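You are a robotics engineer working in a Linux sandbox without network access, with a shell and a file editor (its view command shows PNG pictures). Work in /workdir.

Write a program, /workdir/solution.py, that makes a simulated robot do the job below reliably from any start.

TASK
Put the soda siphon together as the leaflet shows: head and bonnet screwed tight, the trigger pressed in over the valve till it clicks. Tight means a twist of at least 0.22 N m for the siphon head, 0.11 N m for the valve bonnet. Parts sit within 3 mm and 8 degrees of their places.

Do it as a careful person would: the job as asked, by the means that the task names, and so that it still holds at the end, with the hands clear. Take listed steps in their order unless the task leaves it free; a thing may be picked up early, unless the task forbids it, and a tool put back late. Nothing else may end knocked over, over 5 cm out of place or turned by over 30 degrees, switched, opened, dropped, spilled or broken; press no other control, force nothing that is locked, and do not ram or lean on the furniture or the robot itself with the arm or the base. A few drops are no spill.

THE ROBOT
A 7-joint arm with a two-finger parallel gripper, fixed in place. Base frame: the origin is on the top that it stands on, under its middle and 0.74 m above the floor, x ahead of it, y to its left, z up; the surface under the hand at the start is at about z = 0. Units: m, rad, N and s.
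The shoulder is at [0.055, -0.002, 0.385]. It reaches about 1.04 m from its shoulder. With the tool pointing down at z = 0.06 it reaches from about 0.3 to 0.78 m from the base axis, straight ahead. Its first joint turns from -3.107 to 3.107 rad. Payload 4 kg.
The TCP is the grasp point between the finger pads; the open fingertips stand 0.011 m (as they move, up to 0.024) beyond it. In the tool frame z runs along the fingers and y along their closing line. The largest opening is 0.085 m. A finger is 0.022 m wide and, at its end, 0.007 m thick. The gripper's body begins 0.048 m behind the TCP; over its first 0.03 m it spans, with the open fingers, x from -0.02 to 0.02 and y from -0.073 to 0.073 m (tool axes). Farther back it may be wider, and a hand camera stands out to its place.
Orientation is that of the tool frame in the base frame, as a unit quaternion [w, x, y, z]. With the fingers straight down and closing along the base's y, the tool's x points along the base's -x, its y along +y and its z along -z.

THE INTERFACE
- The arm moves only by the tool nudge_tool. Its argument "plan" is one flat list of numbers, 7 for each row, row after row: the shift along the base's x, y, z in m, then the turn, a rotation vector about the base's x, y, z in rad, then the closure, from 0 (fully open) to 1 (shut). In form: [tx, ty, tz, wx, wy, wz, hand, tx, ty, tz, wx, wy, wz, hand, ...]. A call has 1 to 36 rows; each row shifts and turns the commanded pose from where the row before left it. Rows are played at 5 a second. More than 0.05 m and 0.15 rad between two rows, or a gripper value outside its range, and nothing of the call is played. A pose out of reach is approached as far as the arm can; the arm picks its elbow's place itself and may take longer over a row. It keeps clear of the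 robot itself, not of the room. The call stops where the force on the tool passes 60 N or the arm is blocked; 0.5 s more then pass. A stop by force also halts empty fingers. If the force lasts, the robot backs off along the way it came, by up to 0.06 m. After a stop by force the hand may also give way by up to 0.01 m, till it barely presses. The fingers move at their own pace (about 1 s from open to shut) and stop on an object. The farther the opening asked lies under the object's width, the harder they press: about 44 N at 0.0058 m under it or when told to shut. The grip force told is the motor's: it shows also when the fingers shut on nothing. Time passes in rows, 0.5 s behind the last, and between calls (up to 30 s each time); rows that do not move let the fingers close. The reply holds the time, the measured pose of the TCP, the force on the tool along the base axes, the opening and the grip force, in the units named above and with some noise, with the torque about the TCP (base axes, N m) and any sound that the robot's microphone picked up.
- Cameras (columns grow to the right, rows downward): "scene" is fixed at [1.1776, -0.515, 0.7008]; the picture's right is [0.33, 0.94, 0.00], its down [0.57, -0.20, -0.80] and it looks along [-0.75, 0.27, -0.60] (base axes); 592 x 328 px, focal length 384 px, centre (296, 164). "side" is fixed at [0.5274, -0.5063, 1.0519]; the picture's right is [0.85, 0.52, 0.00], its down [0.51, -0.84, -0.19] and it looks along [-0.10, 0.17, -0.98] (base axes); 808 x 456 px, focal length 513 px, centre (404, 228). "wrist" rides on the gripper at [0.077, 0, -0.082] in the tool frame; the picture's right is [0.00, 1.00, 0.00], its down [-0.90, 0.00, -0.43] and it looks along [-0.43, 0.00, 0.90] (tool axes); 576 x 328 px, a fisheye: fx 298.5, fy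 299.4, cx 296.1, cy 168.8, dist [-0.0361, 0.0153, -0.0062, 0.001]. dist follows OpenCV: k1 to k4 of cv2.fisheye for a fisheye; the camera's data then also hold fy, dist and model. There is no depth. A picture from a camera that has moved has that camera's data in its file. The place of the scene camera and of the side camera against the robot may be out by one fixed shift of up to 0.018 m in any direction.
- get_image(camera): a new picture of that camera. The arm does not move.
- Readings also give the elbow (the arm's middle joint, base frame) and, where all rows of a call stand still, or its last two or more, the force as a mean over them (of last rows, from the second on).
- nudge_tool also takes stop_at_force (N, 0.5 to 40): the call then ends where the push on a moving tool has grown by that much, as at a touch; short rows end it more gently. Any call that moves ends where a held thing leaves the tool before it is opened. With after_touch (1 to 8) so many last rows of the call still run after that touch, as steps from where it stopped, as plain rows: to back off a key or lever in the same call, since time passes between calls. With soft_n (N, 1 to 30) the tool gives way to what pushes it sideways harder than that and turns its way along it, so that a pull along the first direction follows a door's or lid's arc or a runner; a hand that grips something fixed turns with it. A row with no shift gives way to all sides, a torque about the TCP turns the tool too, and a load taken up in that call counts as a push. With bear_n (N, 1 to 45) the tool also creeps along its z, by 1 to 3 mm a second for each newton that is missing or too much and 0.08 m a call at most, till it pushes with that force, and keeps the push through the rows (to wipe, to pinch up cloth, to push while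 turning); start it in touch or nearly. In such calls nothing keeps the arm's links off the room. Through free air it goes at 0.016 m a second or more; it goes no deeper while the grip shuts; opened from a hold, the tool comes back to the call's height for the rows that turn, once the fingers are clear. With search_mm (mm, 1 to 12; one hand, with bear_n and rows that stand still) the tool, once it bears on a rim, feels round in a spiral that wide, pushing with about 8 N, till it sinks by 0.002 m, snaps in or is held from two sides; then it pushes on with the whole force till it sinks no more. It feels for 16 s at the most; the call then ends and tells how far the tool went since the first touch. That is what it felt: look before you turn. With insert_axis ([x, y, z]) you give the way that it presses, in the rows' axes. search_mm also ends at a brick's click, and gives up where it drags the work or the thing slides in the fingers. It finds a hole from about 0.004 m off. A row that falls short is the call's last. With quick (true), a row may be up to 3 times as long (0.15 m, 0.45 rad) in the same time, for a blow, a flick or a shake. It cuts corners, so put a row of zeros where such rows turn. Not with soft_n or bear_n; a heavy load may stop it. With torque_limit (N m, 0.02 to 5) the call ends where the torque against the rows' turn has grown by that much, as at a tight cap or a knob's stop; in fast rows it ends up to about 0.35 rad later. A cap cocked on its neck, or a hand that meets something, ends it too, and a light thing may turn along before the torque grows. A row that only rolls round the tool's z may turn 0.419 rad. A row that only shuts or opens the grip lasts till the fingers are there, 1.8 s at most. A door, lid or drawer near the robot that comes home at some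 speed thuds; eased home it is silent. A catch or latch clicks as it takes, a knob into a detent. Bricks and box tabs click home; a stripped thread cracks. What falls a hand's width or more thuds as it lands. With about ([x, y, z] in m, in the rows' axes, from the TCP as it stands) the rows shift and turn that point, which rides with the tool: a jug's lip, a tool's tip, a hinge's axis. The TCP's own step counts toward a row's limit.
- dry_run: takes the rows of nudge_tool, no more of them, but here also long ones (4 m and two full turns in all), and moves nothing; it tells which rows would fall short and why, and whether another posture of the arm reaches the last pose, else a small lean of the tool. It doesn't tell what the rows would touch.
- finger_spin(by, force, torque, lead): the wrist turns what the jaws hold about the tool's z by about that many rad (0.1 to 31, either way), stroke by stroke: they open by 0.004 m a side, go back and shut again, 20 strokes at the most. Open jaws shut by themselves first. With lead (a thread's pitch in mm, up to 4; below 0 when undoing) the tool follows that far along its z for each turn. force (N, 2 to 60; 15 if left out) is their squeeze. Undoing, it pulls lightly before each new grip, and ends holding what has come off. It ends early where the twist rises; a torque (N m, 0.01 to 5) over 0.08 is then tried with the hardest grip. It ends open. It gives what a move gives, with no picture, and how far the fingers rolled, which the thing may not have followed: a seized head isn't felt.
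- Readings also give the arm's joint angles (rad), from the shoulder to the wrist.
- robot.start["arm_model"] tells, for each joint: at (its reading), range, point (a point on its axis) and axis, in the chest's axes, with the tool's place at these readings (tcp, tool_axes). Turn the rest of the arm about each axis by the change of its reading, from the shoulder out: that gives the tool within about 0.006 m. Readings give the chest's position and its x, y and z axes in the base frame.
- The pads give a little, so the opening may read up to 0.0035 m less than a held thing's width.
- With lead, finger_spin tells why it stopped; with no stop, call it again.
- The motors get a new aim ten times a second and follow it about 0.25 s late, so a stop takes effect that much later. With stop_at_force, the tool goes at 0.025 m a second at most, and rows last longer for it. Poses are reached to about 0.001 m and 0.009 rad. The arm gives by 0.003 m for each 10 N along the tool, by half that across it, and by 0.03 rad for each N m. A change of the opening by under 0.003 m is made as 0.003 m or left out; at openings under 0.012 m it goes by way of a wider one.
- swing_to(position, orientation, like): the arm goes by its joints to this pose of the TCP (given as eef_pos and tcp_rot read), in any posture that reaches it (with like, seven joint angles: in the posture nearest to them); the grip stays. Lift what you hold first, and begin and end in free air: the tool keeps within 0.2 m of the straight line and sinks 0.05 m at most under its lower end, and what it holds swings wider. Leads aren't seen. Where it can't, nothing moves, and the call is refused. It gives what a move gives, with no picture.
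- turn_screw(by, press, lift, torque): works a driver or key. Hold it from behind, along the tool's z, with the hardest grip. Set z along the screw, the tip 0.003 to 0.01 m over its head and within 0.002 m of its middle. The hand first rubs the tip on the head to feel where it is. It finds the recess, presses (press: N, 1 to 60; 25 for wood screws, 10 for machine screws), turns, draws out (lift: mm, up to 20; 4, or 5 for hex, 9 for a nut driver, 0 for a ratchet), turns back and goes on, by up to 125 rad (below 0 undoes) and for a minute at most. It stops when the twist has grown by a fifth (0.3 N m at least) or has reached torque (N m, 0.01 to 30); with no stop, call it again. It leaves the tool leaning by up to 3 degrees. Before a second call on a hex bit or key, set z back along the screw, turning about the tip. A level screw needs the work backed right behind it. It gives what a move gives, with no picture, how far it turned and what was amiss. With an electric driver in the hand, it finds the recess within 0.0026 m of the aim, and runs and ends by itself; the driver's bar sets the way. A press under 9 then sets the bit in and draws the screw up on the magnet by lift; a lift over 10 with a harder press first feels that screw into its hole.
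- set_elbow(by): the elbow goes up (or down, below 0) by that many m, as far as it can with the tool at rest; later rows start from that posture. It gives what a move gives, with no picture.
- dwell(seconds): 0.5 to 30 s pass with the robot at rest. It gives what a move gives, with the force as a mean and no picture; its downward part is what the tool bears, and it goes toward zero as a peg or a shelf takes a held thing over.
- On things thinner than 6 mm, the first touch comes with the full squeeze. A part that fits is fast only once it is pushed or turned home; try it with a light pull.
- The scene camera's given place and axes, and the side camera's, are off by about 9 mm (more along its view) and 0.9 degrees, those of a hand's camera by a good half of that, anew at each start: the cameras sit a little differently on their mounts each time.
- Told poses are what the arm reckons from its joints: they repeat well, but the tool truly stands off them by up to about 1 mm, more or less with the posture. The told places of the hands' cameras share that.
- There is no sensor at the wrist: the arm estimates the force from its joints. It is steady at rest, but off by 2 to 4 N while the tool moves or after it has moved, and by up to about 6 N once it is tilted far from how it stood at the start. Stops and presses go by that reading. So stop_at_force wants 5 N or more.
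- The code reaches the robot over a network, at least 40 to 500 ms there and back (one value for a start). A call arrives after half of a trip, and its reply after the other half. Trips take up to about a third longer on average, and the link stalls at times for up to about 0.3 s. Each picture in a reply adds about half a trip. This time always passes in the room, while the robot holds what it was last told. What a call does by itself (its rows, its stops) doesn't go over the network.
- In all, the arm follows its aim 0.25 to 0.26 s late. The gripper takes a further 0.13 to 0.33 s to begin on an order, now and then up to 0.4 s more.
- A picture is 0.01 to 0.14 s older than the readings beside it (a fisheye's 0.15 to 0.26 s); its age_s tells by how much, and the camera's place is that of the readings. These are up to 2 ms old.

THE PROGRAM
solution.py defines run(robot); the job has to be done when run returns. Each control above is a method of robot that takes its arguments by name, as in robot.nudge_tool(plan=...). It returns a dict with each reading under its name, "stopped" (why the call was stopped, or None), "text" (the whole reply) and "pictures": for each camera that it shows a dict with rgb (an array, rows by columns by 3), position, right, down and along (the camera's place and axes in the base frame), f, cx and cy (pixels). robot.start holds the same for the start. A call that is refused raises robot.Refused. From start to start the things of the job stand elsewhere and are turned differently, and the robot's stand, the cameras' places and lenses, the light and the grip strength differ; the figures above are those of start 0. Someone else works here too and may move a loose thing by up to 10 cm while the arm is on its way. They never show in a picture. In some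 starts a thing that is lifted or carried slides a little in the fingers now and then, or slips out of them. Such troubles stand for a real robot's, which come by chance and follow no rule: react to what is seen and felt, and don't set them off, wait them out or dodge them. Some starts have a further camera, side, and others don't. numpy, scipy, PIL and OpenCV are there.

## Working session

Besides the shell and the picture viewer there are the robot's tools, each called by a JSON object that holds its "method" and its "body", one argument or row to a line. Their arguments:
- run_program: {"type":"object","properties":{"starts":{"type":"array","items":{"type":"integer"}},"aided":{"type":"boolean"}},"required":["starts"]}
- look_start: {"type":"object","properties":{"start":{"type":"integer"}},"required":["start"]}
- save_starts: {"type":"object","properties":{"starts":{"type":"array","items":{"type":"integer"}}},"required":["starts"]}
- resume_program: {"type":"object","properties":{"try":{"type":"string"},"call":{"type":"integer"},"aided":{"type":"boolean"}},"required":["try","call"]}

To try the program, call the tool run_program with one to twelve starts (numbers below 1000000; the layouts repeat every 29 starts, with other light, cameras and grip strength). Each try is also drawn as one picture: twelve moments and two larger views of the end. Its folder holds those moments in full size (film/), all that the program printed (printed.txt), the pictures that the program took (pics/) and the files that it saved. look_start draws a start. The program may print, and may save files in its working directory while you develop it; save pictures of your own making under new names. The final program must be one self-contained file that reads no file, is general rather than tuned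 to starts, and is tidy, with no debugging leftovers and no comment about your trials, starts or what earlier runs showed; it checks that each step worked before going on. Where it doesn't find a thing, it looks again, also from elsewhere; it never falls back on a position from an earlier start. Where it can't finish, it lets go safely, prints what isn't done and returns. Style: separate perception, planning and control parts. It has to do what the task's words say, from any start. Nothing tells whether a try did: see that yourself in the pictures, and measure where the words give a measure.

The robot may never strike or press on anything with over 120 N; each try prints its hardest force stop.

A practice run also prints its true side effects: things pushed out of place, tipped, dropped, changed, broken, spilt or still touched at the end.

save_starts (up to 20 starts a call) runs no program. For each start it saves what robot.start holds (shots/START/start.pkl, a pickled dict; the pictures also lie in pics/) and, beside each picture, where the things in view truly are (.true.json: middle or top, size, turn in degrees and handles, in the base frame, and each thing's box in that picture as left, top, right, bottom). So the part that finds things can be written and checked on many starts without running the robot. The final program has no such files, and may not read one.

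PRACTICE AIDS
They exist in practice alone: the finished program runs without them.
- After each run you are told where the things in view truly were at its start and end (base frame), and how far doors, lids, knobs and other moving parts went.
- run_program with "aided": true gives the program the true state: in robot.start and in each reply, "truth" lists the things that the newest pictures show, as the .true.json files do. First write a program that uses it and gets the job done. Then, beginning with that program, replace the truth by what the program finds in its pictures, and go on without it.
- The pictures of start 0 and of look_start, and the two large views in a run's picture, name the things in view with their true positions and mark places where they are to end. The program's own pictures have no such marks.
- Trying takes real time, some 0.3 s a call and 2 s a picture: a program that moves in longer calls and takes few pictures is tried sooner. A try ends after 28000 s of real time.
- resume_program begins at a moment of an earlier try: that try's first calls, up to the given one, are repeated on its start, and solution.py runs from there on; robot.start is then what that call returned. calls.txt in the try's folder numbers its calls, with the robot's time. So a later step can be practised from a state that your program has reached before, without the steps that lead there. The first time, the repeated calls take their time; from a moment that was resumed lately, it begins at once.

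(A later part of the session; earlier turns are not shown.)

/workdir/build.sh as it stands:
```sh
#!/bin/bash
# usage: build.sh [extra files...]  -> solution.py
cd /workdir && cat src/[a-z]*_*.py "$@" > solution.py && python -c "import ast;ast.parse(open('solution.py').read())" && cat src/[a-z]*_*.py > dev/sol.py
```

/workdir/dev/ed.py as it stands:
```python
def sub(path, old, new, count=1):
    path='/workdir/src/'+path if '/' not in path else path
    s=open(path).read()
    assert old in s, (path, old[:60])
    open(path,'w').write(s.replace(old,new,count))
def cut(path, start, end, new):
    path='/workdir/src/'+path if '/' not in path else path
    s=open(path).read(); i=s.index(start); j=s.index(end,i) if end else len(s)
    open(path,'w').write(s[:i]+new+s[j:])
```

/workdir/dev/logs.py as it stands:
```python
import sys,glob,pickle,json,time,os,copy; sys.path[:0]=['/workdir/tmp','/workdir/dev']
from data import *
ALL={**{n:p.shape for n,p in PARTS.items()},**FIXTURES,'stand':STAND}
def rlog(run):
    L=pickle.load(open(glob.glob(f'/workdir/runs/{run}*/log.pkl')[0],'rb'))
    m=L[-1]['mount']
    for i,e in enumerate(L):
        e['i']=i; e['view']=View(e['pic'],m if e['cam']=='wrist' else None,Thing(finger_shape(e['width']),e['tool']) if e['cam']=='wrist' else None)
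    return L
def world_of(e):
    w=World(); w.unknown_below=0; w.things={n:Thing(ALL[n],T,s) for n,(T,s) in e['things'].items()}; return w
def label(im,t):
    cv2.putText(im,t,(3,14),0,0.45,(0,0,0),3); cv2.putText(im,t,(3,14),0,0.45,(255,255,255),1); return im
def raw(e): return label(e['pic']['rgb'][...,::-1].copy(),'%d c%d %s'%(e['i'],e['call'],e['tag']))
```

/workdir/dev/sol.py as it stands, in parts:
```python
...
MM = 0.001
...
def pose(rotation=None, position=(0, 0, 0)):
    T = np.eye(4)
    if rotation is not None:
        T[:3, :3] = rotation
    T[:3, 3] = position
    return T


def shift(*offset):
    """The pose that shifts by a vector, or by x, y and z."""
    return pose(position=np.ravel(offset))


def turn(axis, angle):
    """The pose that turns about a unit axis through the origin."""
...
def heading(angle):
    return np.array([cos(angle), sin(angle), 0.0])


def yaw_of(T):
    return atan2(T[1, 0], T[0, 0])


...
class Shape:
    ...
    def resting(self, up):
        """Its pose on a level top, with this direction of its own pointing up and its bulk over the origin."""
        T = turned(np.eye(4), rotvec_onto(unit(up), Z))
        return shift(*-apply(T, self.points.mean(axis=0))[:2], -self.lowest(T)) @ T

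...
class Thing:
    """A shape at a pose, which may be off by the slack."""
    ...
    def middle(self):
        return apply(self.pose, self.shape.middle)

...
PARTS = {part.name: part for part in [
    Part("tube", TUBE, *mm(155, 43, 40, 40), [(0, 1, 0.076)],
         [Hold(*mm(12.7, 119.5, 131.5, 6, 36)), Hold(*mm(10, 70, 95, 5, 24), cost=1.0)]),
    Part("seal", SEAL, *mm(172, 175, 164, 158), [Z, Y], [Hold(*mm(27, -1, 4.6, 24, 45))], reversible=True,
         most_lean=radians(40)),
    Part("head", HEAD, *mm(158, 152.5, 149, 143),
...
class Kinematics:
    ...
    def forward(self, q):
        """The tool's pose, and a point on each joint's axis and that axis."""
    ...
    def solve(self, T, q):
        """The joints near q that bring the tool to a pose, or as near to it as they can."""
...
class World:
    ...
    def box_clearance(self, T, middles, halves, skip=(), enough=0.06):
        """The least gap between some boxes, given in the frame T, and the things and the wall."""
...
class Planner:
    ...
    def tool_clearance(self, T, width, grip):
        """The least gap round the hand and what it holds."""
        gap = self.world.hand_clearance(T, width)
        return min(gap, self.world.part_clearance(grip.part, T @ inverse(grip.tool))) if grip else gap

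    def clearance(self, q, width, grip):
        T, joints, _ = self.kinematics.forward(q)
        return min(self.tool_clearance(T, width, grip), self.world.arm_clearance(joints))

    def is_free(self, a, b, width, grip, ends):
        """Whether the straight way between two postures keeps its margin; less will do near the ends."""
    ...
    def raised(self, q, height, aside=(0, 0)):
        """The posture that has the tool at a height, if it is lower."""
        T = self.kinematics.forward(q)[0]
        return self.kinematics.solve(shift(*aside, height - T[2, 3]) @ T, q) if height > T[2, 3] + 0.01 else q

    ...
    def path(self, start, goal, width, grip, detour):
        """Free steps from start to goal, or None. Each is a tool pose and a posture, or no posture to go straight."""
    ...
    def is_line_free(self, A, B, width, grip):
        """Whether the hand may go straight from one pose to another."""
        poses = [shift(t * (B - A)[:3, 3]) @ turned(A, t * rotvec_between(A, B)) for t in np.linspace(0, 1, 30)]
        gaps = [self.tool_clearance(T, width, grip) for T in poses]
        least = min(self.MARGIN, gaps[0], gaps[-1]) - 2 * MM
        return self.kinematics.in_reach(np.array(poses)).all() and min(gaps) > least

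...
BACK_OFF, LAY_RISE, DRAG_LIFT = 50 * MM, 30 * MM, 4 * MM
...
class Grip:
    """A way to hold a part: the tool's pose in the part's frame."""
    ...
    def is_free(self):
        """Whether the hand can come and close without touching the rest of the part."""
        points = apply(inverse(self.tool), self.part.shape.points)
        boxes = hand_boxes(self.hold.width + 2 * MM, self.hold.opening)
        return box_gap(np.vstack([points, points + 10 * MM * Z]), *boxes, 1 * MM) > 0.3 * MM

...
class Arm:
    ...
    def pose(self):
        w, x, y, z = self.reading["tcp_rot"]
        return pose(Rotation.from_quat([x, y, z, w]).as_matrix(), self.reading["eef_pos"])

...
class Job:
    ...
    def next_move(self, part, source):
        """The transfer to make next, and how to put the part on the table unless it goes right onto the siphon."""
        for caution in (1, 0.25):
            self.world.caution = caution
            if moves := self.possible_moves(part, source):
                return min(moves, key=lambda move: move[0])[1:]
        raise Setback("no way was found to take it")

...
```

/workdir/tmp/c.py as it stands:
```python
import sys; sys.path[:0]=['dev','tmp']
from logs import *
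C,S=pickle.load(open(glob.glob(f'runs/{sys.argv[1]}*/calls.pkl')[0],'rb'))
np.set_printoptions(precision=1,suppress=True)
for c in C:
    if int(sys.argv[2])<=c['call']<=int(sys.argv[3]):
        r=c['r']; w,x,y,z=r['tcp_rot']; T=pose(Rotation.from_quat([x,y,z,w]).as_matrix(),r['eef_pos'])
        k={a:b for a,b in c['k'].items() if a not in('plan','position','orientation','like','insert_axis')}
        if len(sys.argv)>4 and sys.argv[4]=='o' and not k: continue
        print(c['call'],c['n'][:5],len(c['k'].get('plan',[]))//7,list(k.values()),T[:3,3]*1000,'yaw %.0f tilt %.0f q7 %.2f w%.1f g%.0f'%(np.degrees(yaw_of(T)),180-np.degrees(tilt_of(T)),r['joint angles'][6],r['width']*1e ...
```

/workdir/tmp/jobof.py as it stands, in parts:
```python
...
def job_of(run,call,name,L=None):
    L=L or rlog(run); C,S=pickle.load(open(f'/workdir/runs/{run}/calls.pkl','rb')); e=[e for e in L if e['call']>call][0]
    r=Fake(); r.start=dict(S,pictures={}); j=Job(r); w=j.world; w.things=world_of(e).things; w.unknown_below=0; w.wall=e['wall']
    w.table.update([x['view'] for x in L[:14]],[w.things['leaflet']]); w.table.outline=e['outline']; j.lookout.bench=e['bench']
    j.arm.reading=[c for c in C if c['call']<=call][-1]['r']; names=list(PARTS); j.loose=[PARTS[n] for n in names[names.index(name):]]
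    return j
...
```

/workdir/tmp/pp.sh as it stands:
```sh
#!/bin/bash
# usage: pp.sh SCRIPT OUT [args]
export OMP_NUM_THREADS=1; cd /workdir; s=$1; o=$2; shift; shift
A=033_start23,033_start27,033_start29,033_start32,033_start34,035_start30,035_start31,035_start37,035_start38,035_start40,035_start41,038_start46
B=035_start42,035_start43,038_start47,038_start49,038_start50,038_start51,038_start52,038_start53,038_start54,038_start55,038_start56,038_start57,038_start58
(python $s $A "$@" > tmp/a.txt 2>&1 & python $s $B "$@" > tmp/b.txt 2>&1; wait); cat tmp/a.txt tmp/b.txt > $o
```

```bash
cd /workdir && grep -n "trigger\|NONE\|REFUSED" runs/053_start143/trace.txt | cut -c1-220 | head -60; echo; grep -n "trigger\|NONE\|REFUSED" runs/049_start114/trace.txt | cut -c1-220 | head -20; for s in 138 139 140 141 142; do grep "screw_head" runs/053_start$s/trace.txt | tail -4 | cut -c1-200; done; sed -n 100,321p src/d1_planning.py
```

```text
102:[341 890s] note trigger q1.38 n2 err[-0.4  0.  -0.1] tilt 90/90 yaw 35/34
103:[341 890s] locate trigger at [ 430.6 -125.     6.9]
104:[341 890s] transfer trigger NONE
106:[349 924s] go_straight REFUSED -> True
109:[354 931s] path NONE cpu 12
111:[354 931s] path NONE cpu 12
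113:[354 931s] path NONE cpu 12
115:[354 931s] path NONE cpu 12
117:[360 981s] held trigger moved [-0.2 -0.5 -0.2] rot [ 0.3 -0.5 -0.1] e0.79 err[ 0.4 -0.4 -0. ] tilt 90/90 yaw -180/180
118:[373 1009s] note trigger q1.54 n2 err[-0.1 -0.2 -0.1] tilt 90/90 yaw -180/180
119:[373 1009s] locate trigger at [ 324.9 -405.2    6.9]
120:[373 1009s] transfer trigger a90 back0 up0 tilt0 g0.0 c2.6
123:[387 1033s] held trigger moved [0.2 0.3 0.2] rot [-0.4  0.6 -0.4] e0.71 err[0.8 0.4 0.3] tilt 1/0 yaw 154/154
127:[399 1058s] on_siphon trigger q1.35 off [-0.2  0.   1.1] err[ 0.5 -0.5 -0.5] tilt 1/0 yaw 154/154
128:[399 1058s] state_of trigger home
129:[403 1067s]     press_trigger nudge stop_a=6 [ 478.6 -254.2  258.8] F [-1.3, -0.3, 1.2] tz -0.14 w0.0 ['stopped in row 10: force']
130:[404 1071s]     press_trigger nudge bear_n=12 [ 478.7 -254.3  257.7] F [-4.0, 0.8, 10.6] tz -0.2 w0.0 ['heard: snap']
132:[409 1080s] on_siphon trigger q1.31 off [ 0.4 -0.  -0.1] err[1.1 0.3 0.2] tilt 0/0 yaw 154/154
133:[409 1080s] state_of trigger home

97:[310 865s] note trigger q1.47 n2 err[-0.6 -0.3 -0.1] tilt 90/90 yaw 34/34
98:[310 865s] locate trigger at [ 430.4 -125.3    6.9]
99:[310 865s] transfer trigger a80 back4 up5 tilt10 g0.3 c4.7
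101:[316 892s] go_straight REFUSED -> True
104:[321 899s] go_straight REFUSED -> False
105:[321 899s] path NONE cpu 14
107:[322 926s] go_straight REFUSED -> True
108:[327 935s] held trigger moved [ 1.1 -0.4  2.5] rot [ 0.   4.6 -0.5] e0.81 err[-0.1 -0.  -0.6] tilt 92/92 yaw 91/90
109:[329 937s] held trigger moved [ 0.   0.1 -0. ] rot [-0.2  0.   0.1] e0.80 err[ 0.4 -0.6 -0.4] tilt 90/90 yaw 90/90
110:[341 961s] note trigger q1.46 n2 err[ 0.3 -1.2 -0.1] tilt 90/90 yaw 90/90
111:[341 961s] locate trigger at [ 293.3 -370.2    6.9]
112:[341 961s] transfer trigger a90 back2 up0 tilt0 g0.1 c2.0
115:[355 995s] held trigger moved [1.2 0.3 1.8] rot [-0.1 -4.5 -0. ] e0.83 err[ 0.  -0.2 -0.5] tilt 2/2 yaw 132/133
117:[357 997s] held trigger moved [0.2 0.1 0.1] rot [-0.1  0.1 -0. ] e0.81 err[0.  0.1 0.4] tilt 0/0 yaw 136/137
121:[368 1019s] on_siphon trigger q1.27 off [ 0.3 -0.3  1. ] err[ 0.5 -0.2 -0.6] tilt 1/0 yaw 136/136
122:[368 1019s] state_of trigger home
123:[372 1028s]     press_trigger nudge stop_a=6 [ 473.1 -263.   258.8] F [0.4, -0.6, 0.1] tz 0.1 w0.0 ['stopped in row 10: force']
124:[373 1032s]     press_trigger nudge bear_n=12 [ 473.3 -263.2  258.5] F [-1.4, 0.8, 11.8] tz 0.09 w0.0 []
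125:[374 1036s]     press_trigger nudge bear_n=25 [ 474.4 -263.2  257.4] F [-3.1, 2.1, 24.0] tz 0.09 w0.0 ['heard: snap']
127:[379 1045s] on_siphon trigger q1.31 off [ 0.2 -0.2 -0.2] err[ 0.7 -1.1  0.1] tilt 0/0 yaw 137/137
[164 381s]     screw_head nudge bear_n=6,torque=0.45 [ 399.7 -190.3  200.1] F [1.9, 3.6, 5.3] tz -0.04 w32.1 []
[171 396s]     screw_head nudge bear_n=6,torque=0.45 [ 399.7 -190.8  199.8] F [0.3, 1.2, 1.4] tz -0.15 w30.9 ['stopped in row 15: torque']
[172 397s]     screw_head nudge torque=0.6 [ 399.2 -190.4  199.8] F [0.4, 2.1, 1.6] tz -0.03 w31.2 ['stopped in row 3: torque']
[174 400s] screw_head wanted 150
[166 394s]     screw_head nudge bear_n=6,torque=0.45 [ 400.4 -140.6  199.4] F [-2.7, 1.2, 3.7] tz 0.15 w31.9 []
[173 409s]     screw_head nudge bear_n=6,torque=0.45 [ 401.3 -141.2  198.5] F [-0.4, 1.6, 0.9] tz -0.04 w31.5 ['stopped in row 15: torque']
[174 412s]     screw_head nudge torque=0.6 [ 400.9 -141.4  198.3] F [-0.2, 1.1, 0.8] tz -0.01 w31.9 ['stopped in row 9: torque']
[176 415s] screw_head wanted 165
[186 441s]     screw_head nudge bear_n=6,torque=0.45 [ 549.2 -140.5  200.4] F [-3.6, -0.6, 7.1] tz 0.02 w31.9 []
[193 456s]     screw_head nudge bear_n=6,torque=0.45 [ 551.1 -141.3  198.4] F [-0.6, 1.3, -1.6] tz -0.12 w30.7 ['stopped in row 14: torque']
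[194 457s]     screw_head nudge torque=0.6 [ 551.1 -141.7  198.4] F [-0.5, 0.6, -1.6] tz -0.17 w30.7 ['stopped in row 3: torque']
[196 460s] screw_head wanted 150
[190 463s]     screw_head nudge bear_n=6,torque=0.45 [550.  189.5 199.6] F [-0.3, -2.6, 7.3] tz 0.12 w31.9 []
[197 478s]     screw_head nudge bear_n=6,torque=0.45 [551.4 190.2 197.2] F [1.3, 0.0, 1.6] tz -0.29 w31.6 ['stopped in row 12: torque']
[198 479s]     screw_head nudge torque=0.6 [551.6 190.2 197. ] F [-1.3, 0.8, 2.2] tz -0.03 w31.6 ['stopped in row 4: torque']
[200 482s] screw_head wanted 45
[168 419s]     screw_head nudge bear_n=6,torque=0.45 [ 549.3 -140.3  200.1] F [-3.7, 0.0, 4.5] tz 0.04 w32.0 []
[175 434s]     screw_head nudge bear_n=6,torque=0.45 [ 549.3 -140.7  199.3] F [-1.1, 1.2, 1.2] tz -0.16 w31.0 ['stopped in row 13: torque']
[176 435s]     screw_head nudge torque=0.6 [ 549.2 -140.6  199.2] F [-0.1, 0.7, 0.9] tz 0.04 w31.0 ['stopped in row 4: torque']
[178 439s] screw_head wanted 150
def lowest_point(tools, narrow, wide=None, margin=6 * MM):
    """The height of the hand's lowest point, for each of some tool poses, with a margin under all but the fingers."""
    middles, halves = hand_boxes(narrow, wide or narrow)
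    heights = tools[..., 2, 3, None] + tools[..., 2, :3] @ middles.T - np.abs(tools[..., 2, :3]) @ halves.T
    heights[..., -len(HAND_BODY):] -= margin
    return heights.min(axis=-1)


class World:
    """What is known to stand where."""

    def __init__(self):
        self.things = {"stand": Thing(STAND, np.eye(4), 8 * MM)}
        self.doubtful = []      # names and things that the arm keeps clear of while a part is sought
        self.table, self.wall = Table(), None
        self.unknown_below = 0.3
        self.caution = 1        # the share of each thing's slack that is kept clear

    def forget(self, name):
        """Takes out a part that is no longer seen, though it may still be there."""
        if name in self.things:
            self.doubtful.append((name, self.things.pop(name)))

    def box_clearance(self, T, middles, halves, skip=(), enough=0.06):
        """The least gap between some boxes, given in the frame T, and the things and the wall."""
        back, least = inverse(T), enough
        extent = np.linalg.norm(np.abs(middles) + halves, axis=1).max() + enough
        for name, thing in [*self.things.items(), *self.doubtful]:
            if name in skip or np.linalg.norm(thing.middle - T[:3, 3]) > thing.shape.radius + extent:
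                continue
            local, slack = back @ thing.pose, self.caution * thing.slack
            if name in BOARDS:
                # A board's height is known far better than its place.
                local = local @ shift(0, 0, -0.75 * slack)
            rough = np.linalg.norm(np.maximum(np.abs(apply(local, thing.shape.middle) - middles) - halves, 0), axis=1)
            near = rough - thing.shape.radius - slack < least
            if near.any():
                least = box_gap(apply(local, thing.shape.points), middles[near], halves[near], least + slack) - slack
        if self.wall is not None:
            normal, offset = self.wall
            least = min(least, offset - (apply(T, middles) @ normal + halves @ np.abs(normal @ T[:3, :3])).max())
        return least

    def hand_clearance(self, T, narrow, wide=None, skip=()):
        """The least gap round the hand at a tool pose."""
        return min(lowest_point(T, narrow, wide) - self.unknown_below,
                   self.box_clearance(T, *hand_boxes(narrow, wide or narrow), skip))

    def part_clearance(self, part, T):
        """The least gap round a part at a pose."""
        shape = part.shape
        return min(shape.lowest(T), self.box_clearance(T, shape.middle[None], shape.half[None], (part.name,)))

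    def arm_clearance(self, joints):
        """The least gap round the forearm, from the points on the joints' axes."""
        elbow, wrist = joints[3], joints[5]
        forearm = pose(axes_along(wrist - elbow), (elbow + wrist) / 2)
        half = np.array([[0.05, 0.05, np.linalg.norm(wrist - elbow) / 2 + 0.05]])
        return min(wrist[2] - 0.07, self.box_clearance(forearm, np.zeros((1, 3)), half, skip=("stand",)))

    def room_at(self, spot, part):
        """How far, up to 0.1 m, anything but a part stands from a spot on the table."""
        return self.box_clearance(shift(*spot[:2], 0), np.zeros((1, 3)), np.array([[0, 0, 0.2]]), (part.name,), 0.1)

    def openness(self, spot, part):
        """How good a spot is for a part: with room round it, away from the table's edge and well within reach."""
        stretch = abs(hypot(*spot[:2]) - 0.53)
        return (self.room_at(spot, part) + 0.5 * min(distance(spot[:2], self.things["bottle"].middle[:2]), 0.2)
                + 0.7 * min(self.table.depth(spot), 0.13) - 0.5 * stretch - 2 * max(0, stretch - 0.17))

    def blocks_view(self, eye, target, skip=()):
        return any(thing.hides(target[None], eye)[0] for name, thing in self.things.items() if name not in skip)


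class Planner:
    """Finds postures, ways through free air and places to look from."""

    MARGIN, CRUISE = 15 * MM, 0.12
    JOINT_WEIGHTS = np.array([1, 1, 0.7, 0.7, 0.5, 0.5, 0.25])

    def __init__(self, kinematics, world):
        self.kinematics, self.world = kinematics, world
        self.random = np.random.default_rng(0)

    def effort(self, q, other):
        return float(np.abs(q - other) @ self.JOINT_WEIGHTS)

    def posture(self, poses, near):
        """Cost and joints of the best posture for the first pose from which the others are reached."""
        choices = [self.kinematics.postures(T) for T in poses]
        ranked = []
        for key, q in choices[0].items():
            if all(key in other and np.abs(other[key] - q).max() < 1.0 for other in choices[1:]):
                strain = max(self.kinematics.strain(choice[key]) for choice in choices)
                ranked.append((strain + 0.2 * self.effort(q, near), key))
        for cost, key in sorted(ranked):
            if all(self.world.arm_clearance(self.kinematics.forward(choice[key])[1]) > self.MARGIN
                   for choice in (choices[0], choices[-1])):
                return cost, choices[0][key]
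        return None

    def tool_clearance(self, T, width, grip):
        """The least gap round the hand and what it holds."""
        gap = self.world.hand_clearance(T, width)
        return min(gap, self.world.part_clearance(grip.part, T @ inverse(grip.tool))) if grip else gap

    def clearance(self, q, width, grip):
        T, joints, _ = self.kinematics.forward(q)
        return min(self.tool_clearance(T, width, grip), self.world.arm_clearance(joints))

    def is_free(self, a, b, width, grip, ends):
        """Whether the straight way between two postures keeps its margin; less will do near the ends."""
        reach = np.abs(b - a) @ [0.8, 0.8, 0.5, 0.6, 0.35, 0.35, 0.12] + 1e-9
        t = 0.0
        while t <= 1:
            q = a + t * (b - a)
            gap = self.clearance(q, width, grip)
            if gap < min([self.MARGIN] + [room - 2 * MM + 0.03 * self.effort(q, end) for end, room in ends]):
                return False
            t += max(gap, 10 * MM) / reach
        return True

    def raised(self, q, height, aside=(0, 0)):
        """The posture that has the tool at a height, if it is lower."""
        T = self.kinematics.forward(q)[0]
        return self.kinematics.solve(shift(*aside, height - T[2, 3]) @ T, q) if height > T[2, 3] + 0.01 else q

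    def halfway(self, a, b):
        """A posture between two others that has the tool on the straight line."""
        A, B, T = (self.kinematics.forward(q)[0] for q in (a, b, (a + b) / 2))
        return self.kinematics.solve(pose(T[:3, :3], (A + B)[:3, 3] / 2), (a + b) / 2)

    def exposure(self, way):
        """How far a way carries a part high up or near the table's edge, whence it could fall to the floor."""
        total = 0
        for a, b in zip(way, way[1:]):
            places = [self.kinematics.forward(a + t * (b - a))[0][:3, 3] for t in (0.15, 0.5, 0.85)]
            odds = [np.exp(-max(0, self.world.table.depth(place)) / (0.4 * abs(place[2]) + 0.02)) for place in places]
            total += (np.mean(odds) + 0.05) * (self.effort(a, b) + 0.1)
        return total

    def ways(self, start, goal, carrying, detour):
        """Lists of postures from start to goal, the better ones first."""
        heights = [] if detour else np.arange(self.CRUISE, 0.6, 0.05)
        ups, downs = ([self.raised(q, height) for height in heights] for q in (start, goal))
        if carrying:
            ups, downs = ({id(q): q for q in postures}.values() for postures in (ups, downs))
            yield from sorted(([start, up, *via, down, goal] for up, down in itertools.product(ups, downs)
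                               for via in ([], [self.halfway(up, down)])), key=self.exposure)
        else:
            yield from ([start, up, down, goal] for up, down in zip(ups, downs))
        for spread in (0.04, 0.07, 0.1, 0.13):
            yield from sorted((self.roundabout(start, goal, spread) for _ in range(50)), key=self.exposure)

    def roundabout(self, start, goal, spread):
        """A way that leaves the direct one at random, by about this much."""
        up, down = (self.raised(q, self.random.uniform(self.CRUISE, 0.45), self.random.normal(0, spread, 2))
                    for q in (start, goal))
        via = (up + down) / 2 + self.random.normal(0, 3 * spread, 7) - [0, 2 * spread, 0, 0, 0, 0, 0]
        return [start, up, np.clip(via, *(self.kinematics.limits + [0.2, -0.2]).T), down, goal]

    def path(self, start, goal, width, grip, detour):
        """Free steps from start to goal, or None. Each is a tool pose and a posture, or no posture to go straight."""
        ends = [(q, self.clearance(q, width, grip)) for q in (start, goal)]

        @cache
        def steps(a, b, upright):
            a, b, forward = np.array(a), np.array(b), self.kinematics.forward
            if self.is_free(a, b, width, grip, ends):
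                return [(forward(q)[0], q) for q in self.swings(a, b)]
            if upright and self.is_line_free(forward(a)[0], forward(b)[0], width, grip):
                return [(forward(b)[0], None)]
            return None

        for way in self.ways(start, goal, grip is not None, detour):
            legs = [(tuple(way[i]), tuple(way[i + 1]), i in (0, len(way) - 2)) for i in range(len(way) - 1)]
            if all(steps(*leg) is not None for leg in legs):
                return [step for leg in legs for step in steps(*leg)]
        return None

    def is_line_free(self, A, B, width, grip):
        """Whether the hand may go straight from one pose to another."""
        poses = [shift(t * (B - A)[:3, 3]) @ turned(A, t * rotvec_between(A, B)) for t in np.linspace(0, 1, 30)]
        gaps = [self.tool_clearance(T, width, grip) for T in poses]
        least = min(self.MARGIN, gaps[0], gaps[-1]) - 2 * MM
        return self.kinematics.in_reach(np.array(poses)).all() and min(gaps) > least

    def swings(self, a, b):
        """The way from one posture to another, in nearly straight steps that end with the wrist bent."""
        if np.abs(b - a).max() < 0.005:
            return []
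        line = np.array([self.kinematics.forward(a + t * (b - a))[0][:3, 3] for t in np.linspace(0, 1, 7)])
        straight = (segment_distance(line, line[0], line[-1]).max() < 0.05
                    and line[:, 2].min() > min(line[0, 2], line[-1, 2]) - 0.02)
        if straight and np.abs(b - a)[:6].max() < 1.2 and abs(b[6] - a[6]) < 2.6:
            return [b]
        halt = max((a + t * (b - a) for t in (0.5, 0.3, 0.7)), key=lambda q: min(abs(q[5]), 0.35))
        return self.swings(a, halt) + self.swings(halt, b)

    def viewpoints(self, target, gap, slants, near, width, others=(), skip=()):
        """Tool poses and postures, best first, from which the hand camera sees a point above the fingers.

        Directions unlike the others (unit vectors from the point to earlier viewpoints) are preferred.
        """
        ranked = []
        for slant, azimuth, roll in itertools.product(slants, circle(12), circle(8)):
            toward_eye = sin(slant) * heading(azimuth) + cos(slant) * Z
            eye = target + gap * toward_eye
            camera = pose(axes_along(-toward_eye, heading(azimuth + pi / 2)), eye) @ turn(Z, roll) @ turn(X, -0.14)
            T = camera @ inverse(HAND_CAMERA)
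            if T[2, 2] < -0.55 and self.kinematics.in_reach(T):
                alike = max([toward_eye @ other for other in others], default=0)
                cost = 1 + T[2, 2] + 12 * max(0, alike - 0.72) + 0.5 * abs(slant - slants[0])
                postures = self.kinematics.postures(T).values()
                moves = [self.kinematics.strain(q) + 0.3 * self.effort(q, near) for q in postures]
                if moves:
                    ranked.append((cost + min(moves), len(ranked), T, eye))
        for _, _, T, eye in sorted(ranked):
            if self.world.hand_clearance(T, width) > 2 * self.MARGIN and not self.world.blocks_view(eye, target, skip):
                found = self.posture([T], near)
                if found:
                    yield T, found[1]
```

```bash
cd /workdir && ./build.sh; sed -n 100,118p runs/053_start143/trace.txt | cut -c1-260; sed -n 99,108p runs/049_start114/trace.txt | cut -c1-260; cat tmp/jobof.py; python tmp/c.py 053_start143 341 362; sed -n 1,100p src/d1_planning.py
```

```text
[333 876s] on_siphon bonnet q1.52 off [ 0.3  0.2 -0.8] err[ 0.2 -0.2 -0.9] tilt 1/0
[333 876s] state_of bonnet home
[341 890s] note trigger q1.38 n2 err[-0.4  0.  -0.1] tilt 90/90 yaw 35/34
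[341 890s] locate trigger at [ 430.6 -125.     6.9]
[341 890s] transfer trigger NONE
[341 890s] stopover up [-0.  1.  0.] cpu 5
[349 924s] go_straight REFUSED -> True
[350 924s] confirm q1.49 err[-0.3  0.2 -0.1] tilt 90/90 yaw 35/34
[354 931s] pick w7.5 f33 cpu 6
[354 931s] path NONE cpu 12
[354 931s] SETBACK in lay_down no free way was found
[354 931s] path NONE cpu 12
[354 931s] SETBACK in lay_down no free way was found
[354 931s] path NONE cpu 12
[354 931s] SETBACK in lay_down no free way was found
[354 931s] path NONE cpu 12
[354 931s] SETBACK in lay_down no free way was found
[360 981s] held trigger moved [-0.2 -0.5 -0.2] rot [ 0.3 -0.5 -0.1] e0.79 err[ 0.4 -0.4 -0. ] tilt 90/90 yaw -180/180
[373 1009s] note trigger q1.54 n2 err[-0.1 -0.2 -0.1] tilt 90/90 yaw -180/180
[310 865s] transfer trigger a80 back4 up5 tilt10 g0.3 c4.7
[310 865s] stopover up [0. 1. 0.] cpu 8
[316 892s] go_straight REFUSED -> True
[317 892s] confirm q1.40 err[-0.  -0.3 -0.1] tilt 90/90 yaw 35/34
[321 899s] pick w7.6 f32
[321 899s] go_straight REFUSED -> False
[321 899s] path NONE cpu 14
[321 899s] SETBACK in insert no free way was found
[322 926s] go_straight REFUSED -> True
[327 935s] held trigger moved [ 1.1 -0.4  2.5] rot [ 0.   4.6 -0.5] e0.81 err[-0.1 -0.  -0.6] tilt 92/92 yaw 91/90
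import sys; sys.path[:0]=['dev','tmp']
from logs import *
class Fake:
    class Refused(Exception): pass
def job_of(run,call,name,L=None):
    L=L or rlog(run); C,S=pickle.load(open(f'/workdir/runs/{run}/calls.pkl','rb')); e=[e for e in L if e['call']>call][0]
    r=Fake(); r.start=dict(S,pictures={}); j=Job(r); w=j.world; w.things=world_of(e).things; w.unknown_below=0; w.wall=e['wall']
    w.table.update([x['view'] for x in L[:14]],[w.things['leaflet']]); w.table.outline=e['outline']; j.lookout.bench=e['bench']
    j.arm.reading=[c for c in C if c['call']<=call][-1]['r']; names=list(PARTS); j.loose=[PARTS[n] for n in names[names.index(name):]]
    return j
def show(tr): return 'h%d a%.0f b%.0f u%.0f t%.0f/%.0f g%.1f c%.1f -> %s up %s yaw %.0f'%(tr.grip.part.holds.index(tr.grip.hold) if tr.grip.hold in tr.grip.part.holds else 9,np.degrees(tr.grip.style[0]),tr.grip.style[1]*1e3,tr.grip.style[2]*1e3 if len(tr.grip.style)>2 else 0,np.degrees(pi-tilt_of(tr.source@tr.grip.tool)),np.degrees(pi-tilt_of(tr.target@tr.grip.tool)),tr.grip.cost,tr.cost,(tr.target[:2,3]*1e3).round(),tr.target[2,:3].round(1),np.degrees(yaw_of(tr.target)))
def chain(j,name,most=5,verbose=True):
    p=PARTS[name]; out=[]
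    for k in range(most):
        t0=time.process_time()
        try: tr,put=j.next_move(p,j.world.things[name].pose)
        except Setback as s: out.append('NONE'); break
        out.append(('' if put is None else put.__name__+' ')+show(tr)+' %.0fs'%(time.process_time()-t0))
        if put is None: break
        j.world.things[name]=Thing(p.shape,tr.target,3*MM)
    if verbose: print('\n'.join(out))
    return out
if __name__=='__main__':
    chain(job_of(sys.argv[1],int(sys.argv[2]),sys.argv[3]),sys.argv[3],6)
342 nudge 1 [] [ 395.1 -116.5   92.5] yaw 17 tilt 13 q7 1.89 w20.4 g0 [-0.7, -1.4, -0.4] 0.02 
343 swing 0 [] [ 493.  -180.3  251.6] yaw 12 tilt 25 q7 2.44 w20.4 g0 [-1.7, 1.6, -2.0] -0.16 
344 swing 0 [] [ 434.1 -129.1  430.8] yaw 17 tilt 13 q7 2.96 w20.4 g0 [-0.5, -1.0, -1.5] -0.17 
345 swing 0 [] [ 542.7 -276.5  460.5] yaw 9 tilt 52 q7 2.28 w20.4 g0 [-1.5, 2.1, -1.9] -0.17 
346 swing 0 [] [ 605.9 -235.4  470.4] yaw 34 tilt 70 q7 1.50 w20.4 g0 [1.9, -1.1, -0.8] -0.21 
347 swing 0 [] [ 595.1 -177.6  413.9] yaw 30 tilt 64 q7 1.04 w20.4 g0 [1.4, -1.7, -2.0] -0.09 
348 swing 0 [] [ 345.3 -169.5  202.4] yaw 3 tilt 18 q7 0.04 w20.4 g0 [0.4, 0.2, -1.8] -0.07 
349 nudge 8 [] [ 396.9 -148.8   75. ] yaw 4 tilt 18 q7 0.02 w20.4 g0 [-0.5, -0.1, 0.7] -0.15 
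351 nudge 2 [] [ 400.6 -148.3   65.3] yaw 3 tilt 18 q7 -0.00 w20.4 g0 [-0.5, -0.2, -0.8] -0.14 
352 nudge 10 [6] [ 413.2 -147.4   27.1] yaw 3 tilt 18 q7 0.03 w20.4 g0 [0.0, 1.4, -0.9] -0.14 
353 nudge 1 [] [ 413.  -147.4   27.1] yaw 3 tilt 18 q7 0.03 w7.5 g33 [-0.1, 1.4, -0.8] -0.15 
354 nudge 4 [] [ 412.9 -147.7   57.7] yaw 3 tilt 18 q7 -0.01 w7.5 g33 [-0.6, -0.3, -2.0] -0.12 
355 swing 0 [] [ 316.1 -181.5  158.9] yaw -0 tilt 22 q7 0.20 w7.5 g33 [0.0, 0.2, -1.7] -0.14 
356 swing 0 [] [ 245.1 -241.2  218.4] yaw 3 tilt 18 q7 0.24 w7.5 g33 [0.4, -0.8, -2.6] -0.12 
357 swing 0 [] [ 228.6 -392.2  257.8] yaw -134 tilt 21 q7 -1.75 w7.5 g33 [-0.6, 0.6, -0.6] -0.14 
358 swing 0 [] [ 214.6 -262.9  150.3] yaw 149 tilt 18 q7 -2.84 w7.5 g33 [-0.8, -3.1, -1.3] -0.24 
359 swing 0 [] [ 352.3 -396.7   57.1] yaw 149 tilt 18 q7 -2.84 w7.5 g33 [-2.0, -0.5, -1.1] -0.09 
361 nudge 2 [] [ 353.2 -395.6   57.2] yaw 149 tilt 19 q7 -2.84 w7.5 g33 [-0.5, -0.1, -0.8] -0.01 
362 nudge 16 [6] [ 352.9 -396.    27. ] yaw 149 tilt 19 q7 -2.81 w7.5 g33 [0.5, -1.9, 1.9] -0.08 


# ----------------------------------------------------------------------------------------------
# Planning
# ----------------------------------------------------------------------------------------------

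class Kinematics:
    """The arm's joints: forward from the robot's own model, inverse from a plain 7-joint arm."""

    SHOULDER = np.array([0.06, 0.0, 0.385])
    UPPER_ARM, FOREARM, HAND = 0.4208, 0.3143, 0.3095
    SWIVELS = (0.0, 0.35, -0.35, 0.7, -0.7)
    SPARE = np.array([0.15, 0.15, 0.15, 0.07, 0.15, 0.12, 0.15])

    def __init__(self, start):
        model = start["arm_model"]
        chest = pose(np.transpose(start["chest axes"]), start["chest position"])
        self.zero, self.limits = np.array(model["at"]), np.array(model["range"])
        self.points = apply(chest, model["point"])
        self.axes = unit(np.array(model["axis"]) @ chest[:3, :3].T)
        self.tool = chest @ pose(np.transpose(model["tool_axes"]), model["tcp"])

    def forward(self, q):
        """The tool's pose, and a point on each joint's axis and that axis."""
        T, points, axes = np.eye(4), np.empty((7, 3)), np.empty((7, 3))
        for i, (point, axis) in enumerate(zip(self.points, self.axes)):
            points[i], axes[i] = apply(T, point), T[:3, :3] @ axis
            joint = turn(axis, q[i] - self.zero[i])
            joint[:3, 3] = point - joint[:3, :3] @ point
            T = T @ joint
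        return T @ self.tool, points, axes

    def solve(self, T, q):
        """The joints near q that bring the tool to a pose, or as near to it as they can."""
        low, high = self.limits[:, 0] + self.SPARE / 2, self.limits[:, 1] - self.SPARE / 2
        low[3] = 0.3
        for _ in range(25):
            now, points, axes = self.forward(q)
            error = np.r_[T[:3, 3] - now[:3, 3], 0.3 * rotvec_between(now, T)]
            if np.abs(error).max() < 0.5 * MM:
                break
            J = np.vstack([np.cross(axes, now[:3, 3] - points).T, 0.3 * axes.T])
            step = J.T @ np.linalg.solve(J @ J.T + 4e-4 * np.eye(6), error)
            q = np.clip(q + step * min(1, 0.3 / np.abs(step).max()), low, high)
        return q

    def wrist(self, T):
        """Where each of these tool poses needs the wrist, seen from the shoulder."""
        return T[..., :3, 3] - self.HAND * T[..., :3, 2] - self.SHOULDER

    def in_reach(self, T):
        wrist = self.wrist(T)
        span = np.linalg.norm(wrist, axis=-1)
        return (span > 0.266) & (span < 0.722) & (np.hypot(wrist[..., 0], wrist[..., 1]) > 0.13)

    def postures(self, T):
        """Elbow-up joint angles for a tool pose, by the elbow's swivel and the wrist's flip."""
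        if not self.in_reach(T):
            return {}
        wrist = self.wrist(T)
        span = np.linalg.norm(wrist)
        line = wrist / span
        up = unit(Z - line[2] * line)
        along = (self.UPPER_ARM ** 2 - self.FOREARM ** 2 + span ** 2) / (2 * span)
        found = {}
        for swivel in self.SWIVELS:
            elbow = along * line + sqrt(self.UPPER_ARM ** 2 - along ** 2) * apply(turn(line, swivel), up)
            q1, q2 = atan2(elbow[1], elbow[0]), acos(elbow[2] / self.UPPER_ARM)
            upper = turn(Z, q1) @ turn(Y, q2)
            forearm = (wrist - elbow) @ upper[:3, :3]
            q3, q4 = -atan2(forearm[1], forearm[0]), acos(np.clip(forearm[2] / self.FOREARM, -1, 1))
            W = (upper @ turn(Z, -q3) @ turn(Y, q4)).T @ T @ turn(Z, pi)
            q5, q6, q7 = -atan2(W[1, 2], W[0, 2]), acos(np.clip(W[2, 2], -1, 1)), -atan2(W[2, 1], -W[2, 0])
            for flip, hand in enumerate([(q5, q6, q7), (wrap(q5 + pi), -q6, wrap(q7 + pi))]):
                q = np.array([q1, q2, q3, q4, *hand])
                if abs(q3) < 1.6 and np.all(np.minimum(q - self.limits[:, 0], self.limits[:, 1] - q) > self.SPARE):
                    found[swivel, flip] = q
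        return found

    @staticmethod
    def strain(q):
        """How awkward a posture is: elbow swung out, forearm rolled, arm straight or folded, wrist straight."""
        return 0.5 * abs(q[2]) + 0.25 * abs(q[4]) + 2 * max(0, 0.6 - q[3], q[3] - 2.3) + 3 * max(0, 0.35 - abs(q[5]))


def box_gap(points, middles, halves, enough):
    """The least gap, up to enough, between some points and some boxes; negative where a point is inside."""
    x, y, z = points.T
    for (mx, my, mz), (hx, hy, hz) in zip(middles, halves):
        dx, dy, dz = np.abs(x - mx) - hx, np.abs(y - my) - hy, np.abs(z - mz) - hz
        widest = np.maximum(np.maximum(dx, dy), dz)
        least = widest.min()
        if 0 < least < enough:
            near = widest < enough
            least = sqrt((np.maximum([dx[near], dy[near], dz[near]], 0) ** 2).sum(axis=0).min())
        enough = min(enough, least)
    return enough


def lowest_point(tools, narrow, wide=None, margin=6 * MM):
```

```bash
cd /workdir && cat > tmp/px.py <<'E'
import sys; sys.path[:0]=['dev','tmp']
from jobof import *
np.set_printoptions(precision=1,suppress=True,linewidth=200)
def held_job(run,call,name):
    L=rlog(run); j=job_of(run,call,name,L); e=[e for e in L if e['call']>call][0]; p=PARTS[name]
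    j.arm.grip=Grip(p,p.holds[0],e['grip'][1]); j.world.things.pop(name,None); return j,e
if __name__=='__main__':
  for run,call in (('053_start143',354),('049_start114',321)):
    j,e=held_job(run,call,'trigger'); P=j.planner; q=j.arm.joints; w=j.arm.width; g=j.arm.grip; T=j.arm.pose
    print(run,'up',np.array([P.tool_clearance(shift(0,0,h)@T,w,g) for h in np.arange(0,.3,.02)])*1e3)
    print('back',np.array([P.tool_clearance(T@shift(0,0,-h),w,g) for h in np.arange(0,.3,.02)])*1e3)
    print('fk err',(P.kinematics.forward(q)[0]-T)[:3,3]*1e3)
    ends=[(q,P.clearance(q,w,g))]
    for sp in (.04,.07,.1,.13):
        t0=time.process_time(); ok=[]
        for _ in range(60):
            u=P.raised(q,P.random.uniform(.12,.45),P.random.normal(0,sp,2)); U=P.kinematics.forward(u)[0]
            a,b=P.is_free(q,u,w,g,ends),P.is_line_free(P.kinematics.forward(q)[0],U,w,g)
            if a or b: ok.append(((U-T)[:3,3]*1e3).round().tolist()+[a,b])
        print(sp,len(ok),'%.1fs'%(time.process_time()-t0),ok[:6])
E
OMP_NUM_THREADS=1 python tmp/px.py
```

```text
053_start143 up [10.5 -1.  -3.  -0.4  9.3 21.  33.1 42.2 46.2 53.6 60.  60.  60.  60.  60. ]
back [10.5  3.8  3.8  6.4 16.9 28.8 40.8 47.7 54.  60.  60.  60.  60.  60.  60. ]
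fk err [-1.3 -0.1 -0.5]
0.04 1 3.3s [[62.0, -17.0, 67.0, False, np.True_]]
0.07 2 3.0s [[8.0, 162.0, 92.0, False, np.True_], [26.0, 118.0, 107.0, False, np.True_]]
0.1 4 3.1s [[8.0, 159.0, 94.0, False, np.True_], [15.0, 140.0, 180.0, False, np.True_], [53.0, 176.0, 162.0, False, np.True_], [-15.0, 130.0, 205.0, False, True]]
0.13 6 3.3s [[16.0, 195.0, 200.0, False, np.True_], [3.0, 161.0, 167.0, False, np.True_], [66.0, 118.0, 218.0, False, True], [98.0, 311.0, 252.0, False, np.True_], [61.0, 71.0, 128.0, False, True], [37.0, -35.0, 106.0, False, np.True_]]
049_start114 up [ 3.3 -5.  -8.5 -5.9  1.3 13.7 23.4 24.3 32.7 43.1 57.6 60.  60.  60.  60. ]
back [ 3.3 -1.5 -1.5 -1.5  5.4 18.6 28.3 30.2 39.2 52.4 60.  60.  60.  60.  60. ]
fk err [ 1.1 -0.3  0.2]
0.04 1 3.4s [[14.0, -15.0, 75.0, False, np.True_]]
0.07 3 3.6s [[10.0, 161.0, 90.0, False, np.True_], [-99.0, -14.0, 111.0, False, True], [28.0, 118.0, 106.0, False, np.True_]]
0.1 5 3.3s [[-96.0, 12.0, 137.0, False, True], [10.0, 159.0, 92.0, False, np.True_], [17.0, 140.0, 178.0, False, np.True_], [56.0, 176.0, 161.0, False, np.True_], [-32.0, 181.0, 109.0, False, np.True_]]
0.13 3 3.2s [[19.0, 196.0, 199.0, False, np.True_], [-220.0, 4.0, 327.0, False, True], [101.0, 310.0, 251.0, False, np.True_]]
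```

```bash
cd /workdir && cat > tmp/p6.py <<'E'
# ways in and out for parts that lie close round the bottle
import sys; sys.path[:0]=['dev','tmp']
from jobof import *
for run in sys.argv[1].split(','):
    L=rlog(run); rng=np.random.default_rng(int(run.split('start')[1]))
    for name in ('stem','spring','bonnet','trigger'):
        E=[e for e in L if e['tag']=='locate:'+name]
        if not E: continue
        j=job_of(run,E[0]['call']-1,name,L); w=j.world; p=PARTS[name]; P=j.planner; K=P.kinematics
        for k in range(int(sys.argv[2])):
            while True:
                T=shift(w.things['bottle'].pose[:3,3]+rng.uniform(.07,.14)*heading(yaw_of(w.things['head'].pose)+rng.normal(0,1)))@turn(Z,rng.uniform(0,7))@p.shape.resting(p.rests[rng.integers(2)])
                if w.box_clearance(T,p.shape.middle[None],p.shape.half[None],(name,))>0: break
            w.things[name]=Thing(p.shape,T,3*MM); P.random=np.random.default_rng(k)
            try: tr,put=j.next_move(p,T)
            except Setback: print(run,name,k,'NOMOVE'); continue
            g=tr.grip; tool=tr.source@g.tool; t0=time.process_time()
            a=P.path(j.arm.joints,K.solve(tool@shift(0,0,-BACK_OFF),tr.pick_posture),g.hold.opening,None,False); t1=time.process_time()
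            del w.things[name]; b=[]
            if tr.place_posture is not None:
                b=P.path(K.solve(shift(0,0,tr.lift)@tool,tr.pick_posture),K.solve(shift(0,0,p.rise if put is None else LAY_RISE)@tr.target@g.tool,tr.place_posture),g.hold.width,g,False)
            f=lambda s:'NONE' if s is None else '%d/%d'%(len(s),sum(q is None for _,q in s))
            print(run,name,k,f(a),'%.1f'%(t1-t0),f(b),'%.1f'%(time.process_time()-t1),flush=True)
E
time timeout 570 tmp/pp.sh tmp/p6.py tmp/p6_old.txt 2; cat tmp/a.txt tmp/b.txt > tmp/p6_old.txt; wc -l tmp/p6_old.txt; awk '/NO/ || $5>3 || $7>3' tmp/p6_old.txt
```

```text
168 tmp/p6_old.txt
035_start40 spring 1 6/0 0.1 7/1 6.1
035_start42 bonnet 1 6/0 0.1 6/0 3.3
038_start52 bonnet 1 6/1 3.2 NONE 13.6
038_start53 bonnet 1 6/1 8.6 5/2 4.0
real	5m5.915s
user	9m55.175s
sys	0m4.966s
```

```bash
cd /workdir && PYTHONPATH=dev python - <<'E'
from ed import *
sub('d1_planning.py','''    def halfway(self, a, b):''','''    def in_the_open(self, q, width, grip):
        """The posture itself or, if the hand is under an overhang there, one a straight step out from under it."""
        T = self.kinematics.forward(q)[0]

        def headroom(way):
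            return min(self.tool_clearance(shift(way + rise * Z) @ T, width, grip) for rise in np.arange(0, 0.2, 0.02))

        if headroom(0 * Z) > min(self.MARGIN, self.tool_clearance(T, width, grip)) - 2 * MM:
            return q
        ways = [length * (heading(azimuth) + slope * Z)
                for length in mm(25, 50, 90) for azimuth in circle(12) for slope in (0, 0.8)]
        ways.sort(key=lambda way: 0.1 * np.linalg.norm(way) - min(headroom(way), 2 * self.MARGIN))
        return next((self.kinematics.solve(shift(way) @ T, q) for way in ways
                     if self.is_line_free(T, shift(way) @ T, width, grip)), q)

    def halfway(self, a, b):''')
sub('d1_planning.py','''        ends = [(q, self.clearance(q, width, grip)) for q in (start, goal)]

        @cache
        def steps(a, b, upright):''','''        first, last = (self.in_the_open(q, width, grip) for q in (start, goal))
        ends = [(q, self.clearance(q, width, grip)) for q in (start, goal)]

        @cache
        def steps(a, b, at_end):''')
sub('d1_planning.py','''            if upright and self.is_line_free''','''            if at_end and self.is_line_free''')
sub('d1_planning.py','''        for way in self.ways(start, goal, grip is not None, detour):
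            legs = [(tuple(way[i]), tuple(way[i + 1]), i in (0, len(way) - 2)) for i in range(len(way) - 1)]
''','''        for way in self.ways(first, last, grip is not None, detour):
            way = [start, *way, goal]
            legs = [(tuple(way[i]), tuple(way[i + 1]), not 1 < i < len(way) - 3) for i in range(len(way) - 1)]
''')
E
./build.sh; time timeout 570 tmp/pp.sh tmp/p6.py tmp/p6_new.txt 2; cat tmp/a.txt tmp/b.txt > tmp/p6_new.txt; wc -l tmp/p6_new.txt; awk '/NO/ || $5>3 || $7>3' tmp/p6_new.txt; paste tmp/p6_old.txt tmp/p6_new.txt | awk '$4!=$11 || $6!=$13 {print $1,$2,$3,$4,$5,$6,$7,"|",$11,$12,$13,$14}'
```

```text
168 tmp/p6_new.txt
035_start42 bonnet 1 6/0 0.2 6/0 3.5
038_start52 stem 0 3/1 0.3 5/0 3.5
038_start52 bonnet 1 7/2 3.7 6/2 4.9
038_start53 bonnet 1 6/1 8.5 5/2 3.9
033_start34 spring 0 4/0 1.3 0/0 0.0 | 5/0 1.1 0/0 0.0
035_start30 stem 1 4/0 0.1 3/1 0.9 | 4/0 0.1 5/0 1.4
035_start30 spring 1 5/1 0.9 4/1 1.8 | 5/0 1.0 5/0 2.2
035_start31 bonnet 1 5/1 1.5 5/1 0.8 | 5/0 2.3 5/1 0.9
035_start37 bonnet 0 3/1 0.2 3/1 2.0 | 3/1 0.2 5/0 1.6
035_start37 bonnet 1 3/1 0.5 6/0 1.4 | 5/0 1.0 7/0 1.9
035_start38 stem 0 2/0 0.1 3/0 2.1 | 2/0 0.1 4/0 1.9
035_start40 spring 1 6/0 0.1 7/1 6.1 | 6/0 0.1 7/0 2.6
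035_start41 bonnet 1 4/0 0.1 3/1 1.4 | 4/0 0.2 4/0 1.5
035_start42 bonnet 0 3/1 0.2 4/1 1.5 | 3/1 0.2 5/0 1.9
035_start43 bonnet 0 4/1 0.2 4/1 1.3 | 4/1 0.2 5/0 2.3
038_start50 trigger 0 4/1 1.2 4/1 1.2 | 4/0 1.0 5/0 2.5
038_start52 stem 0 3/1 0.3 4/1 3.0 | 3/1 0.3 5/0 3.5
038_start52 bonnet 1 6/1 3.2 NONE 13.6 | 7/2 3.7 6/2 4.9
038_start53 spring 1 4/1 0.3 4/1 2.2 | 4/1 0.4 5/0 2.7
038_start53 bonnet 0 4/1 1.6 4/0 1.0 | 5/0 0.8 5/0 1.3
038_start55 stem 1 2/0 0.1 3/1 1.5 | 2/0 0.1 4/0 1.5
038_start55 spring 1 3/0 0.2 2/1 0.7 | 3/0 0.2 4/0 1.6
038_start57 stem 0 3/1 0.2 6/1 1.8 | 3/1 0.3 7/0 1.6
038_start58 bonnet 1 4/1 0.3 4/1 2.2 | 4/1 0.3 4/0 1.9
real	5m8.734s
user	9m58.756s
sys	0m5.275s
```

```bash
cd /workdir && cat > tmp/px2.py <<'E'
from px import *
for run,call in (('053_start143',354),('049_start114',321)):
    j,e=held_job(run,call,'trigger'); P=j.planner; q=j.arm.joints; w=j.arm.width; g=j.arm.grip
    for k in range(3):
        P.random=np.random.default_rng(k); t0=time.process_time(); s=P.path(q,e['q'],w,g,k==2)
        print(run,'%.1fs'%(time.process_time()-t0),s and [((T[:3,3]*1e3).round().tolist(),x is None) for T,x in s])
E
OMP_NUM_THREADS=1 PYTHONPATH=tmp python tmp/px2.py; awk 'length>120' src/*.py; python tmp/c.py 053_start138 168 176;  python tmp/c.py 053_start138 285 310 | grep -B3 -A3 finge
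```

```text
168 nudge 2 [] [ 399.4 -191.3  222.6] yaw 60 tilt 0 q7 0.39 w42.3 g0 [0.8, 0.1, 2.3] 0.03 
169 nudge 6 [6] [ 399.2 -191.3  200.8] yaw 60 tilt 0 q7 0.37 w42.3 g0 [1.0, 1.5, 2.6] 0.03 
170 nudge 1 [] [ 399.2 -191.4  201.1] yaw 60 tilt 0 q7 0.37 w32.1 g34 [1.1, 1.8, 2.6] 0.0 
171 nudge 25 [6, 0.45] [ 399.7 -190.8  199.8] yaw -37 tilt 0 q7 -1.17 w30.9 g34 [0.3, 1.2, 1.4] -0.15 stopped in row 15: the torque 
172 nudge 27 [0.6] [ 399.2 -190.4  199.8] yaw -40 tilt 0 q7 -1.21 w31.2 g34 [0.4, 2.1, 1.6] -0.03 stopped in row 3: the torque g
173 nudge 1 [] [ 399.2 -190.4  199.8] yaw -40 tilt 0 q7 -1.21 w41.7 g0 [0.3, 2.0, 1.2] 0.0 
174 nudge 6 [] [ 399.  -190.6  249.8] yaw -40 tilt 0 q7 -1.13 w41.7 g0 [2.8, 1.4, 0.9] -0.09 
175 swing 0 [] [ 398.1 -190.   270. ] yaw -40 tilt 0 q7 -1.06 w41.7 g0 [1.8, 0.7, 1.4] -0.14 
176 swing 0 [] [ 332.2 -151.8  235.7] yaw -63 tilt 26 q7 -0.85 w41.7 g0 [-0.2, 0.2, 3.0] -0.05 
292 nudge 6 [6] [ 399.1 -190.1  223.8] yaw -0 tilt 0 q7 0.51 w50.4 g0 [0.5, -0.6, 5.6] -0.09 
293 nudge 1 [] [ 399.2 -190.6  224.1] yaw -0 tilt 0 q7 0.52 w32.1 g33 [0.3, -1.0, 5.3] -0.09 
294 nudge 25 [6, 0.45] [ 399.7 -190.5  223.6] yaw 180 tilt 0 q7 -2.07 w32.1 g33 [0.9, -0.4, 6.1] 0.1 
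295 finge 0 [8, 15, 0.18, 1] [ 399.3 -190.6  221.3] yaw -99 tilt 0 q7 -0.89 w48.0 g0 [-0.1, -0.3, 1.9] -0.1 
296 finge 0 [8, 15, 0.18, 1] [ 399.  -191.3  219.1] yaw -116 tilt 1 q7 -1.11 w48.0 g0 [1.6, -0.5, 1.8] 0.02 the twist at the wrist rose to
297 finge 0 [8, 15, 0.18, 1] [ 399.1 -191.3  219. ] yaw -121 tilt 1 q7 -1.17 w48.0 g0 [0.7, -0.5, 2.0] 0.13 the twist at the wrist rose to
298 nudge 1 [] [ 399.  -191.3  219. ] yaw -121 tilt 1 q7 -1.17 w51.3 g0 [0.7, -0.6, 2.1] 0.13 
299 nudge 7 [] [ 398.3 -191.4  268.9] yaw -121 tilt 1 q7 -1.25 w51.3 g0 [1.5, -0.1, 1.0] 0.01 
300 swing 0 [] [ 407.1 -176.9  289.5] yaw -120 tilt 11 q7 -1.33 w51.3 g0 [1.6, -0.2, 1.9] 0.0 Traceback (most recent call last):
  File "/workdir/tmp/px2.py", line 1, in <module>
    from px import *
  File "/workdir/tmp/px.py", line 2, in <module>
    from jobof import *
  File "/workdir/tmp/jobof.py", line 2, in <module>
    from logs import *
  File "/workdir/dev/logs.py", line 2, in <module>
    from data import *
  File "/workdir/dev/data.py", line 2, in <module>
    from sol import *; import sol
    ^^^^^^^^^^^^^^^^^
  File "/workdir/dev/sol.py", line 13, in <module>
    import cv2
ModuleNotFoundError: No module named 'cv2'
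```

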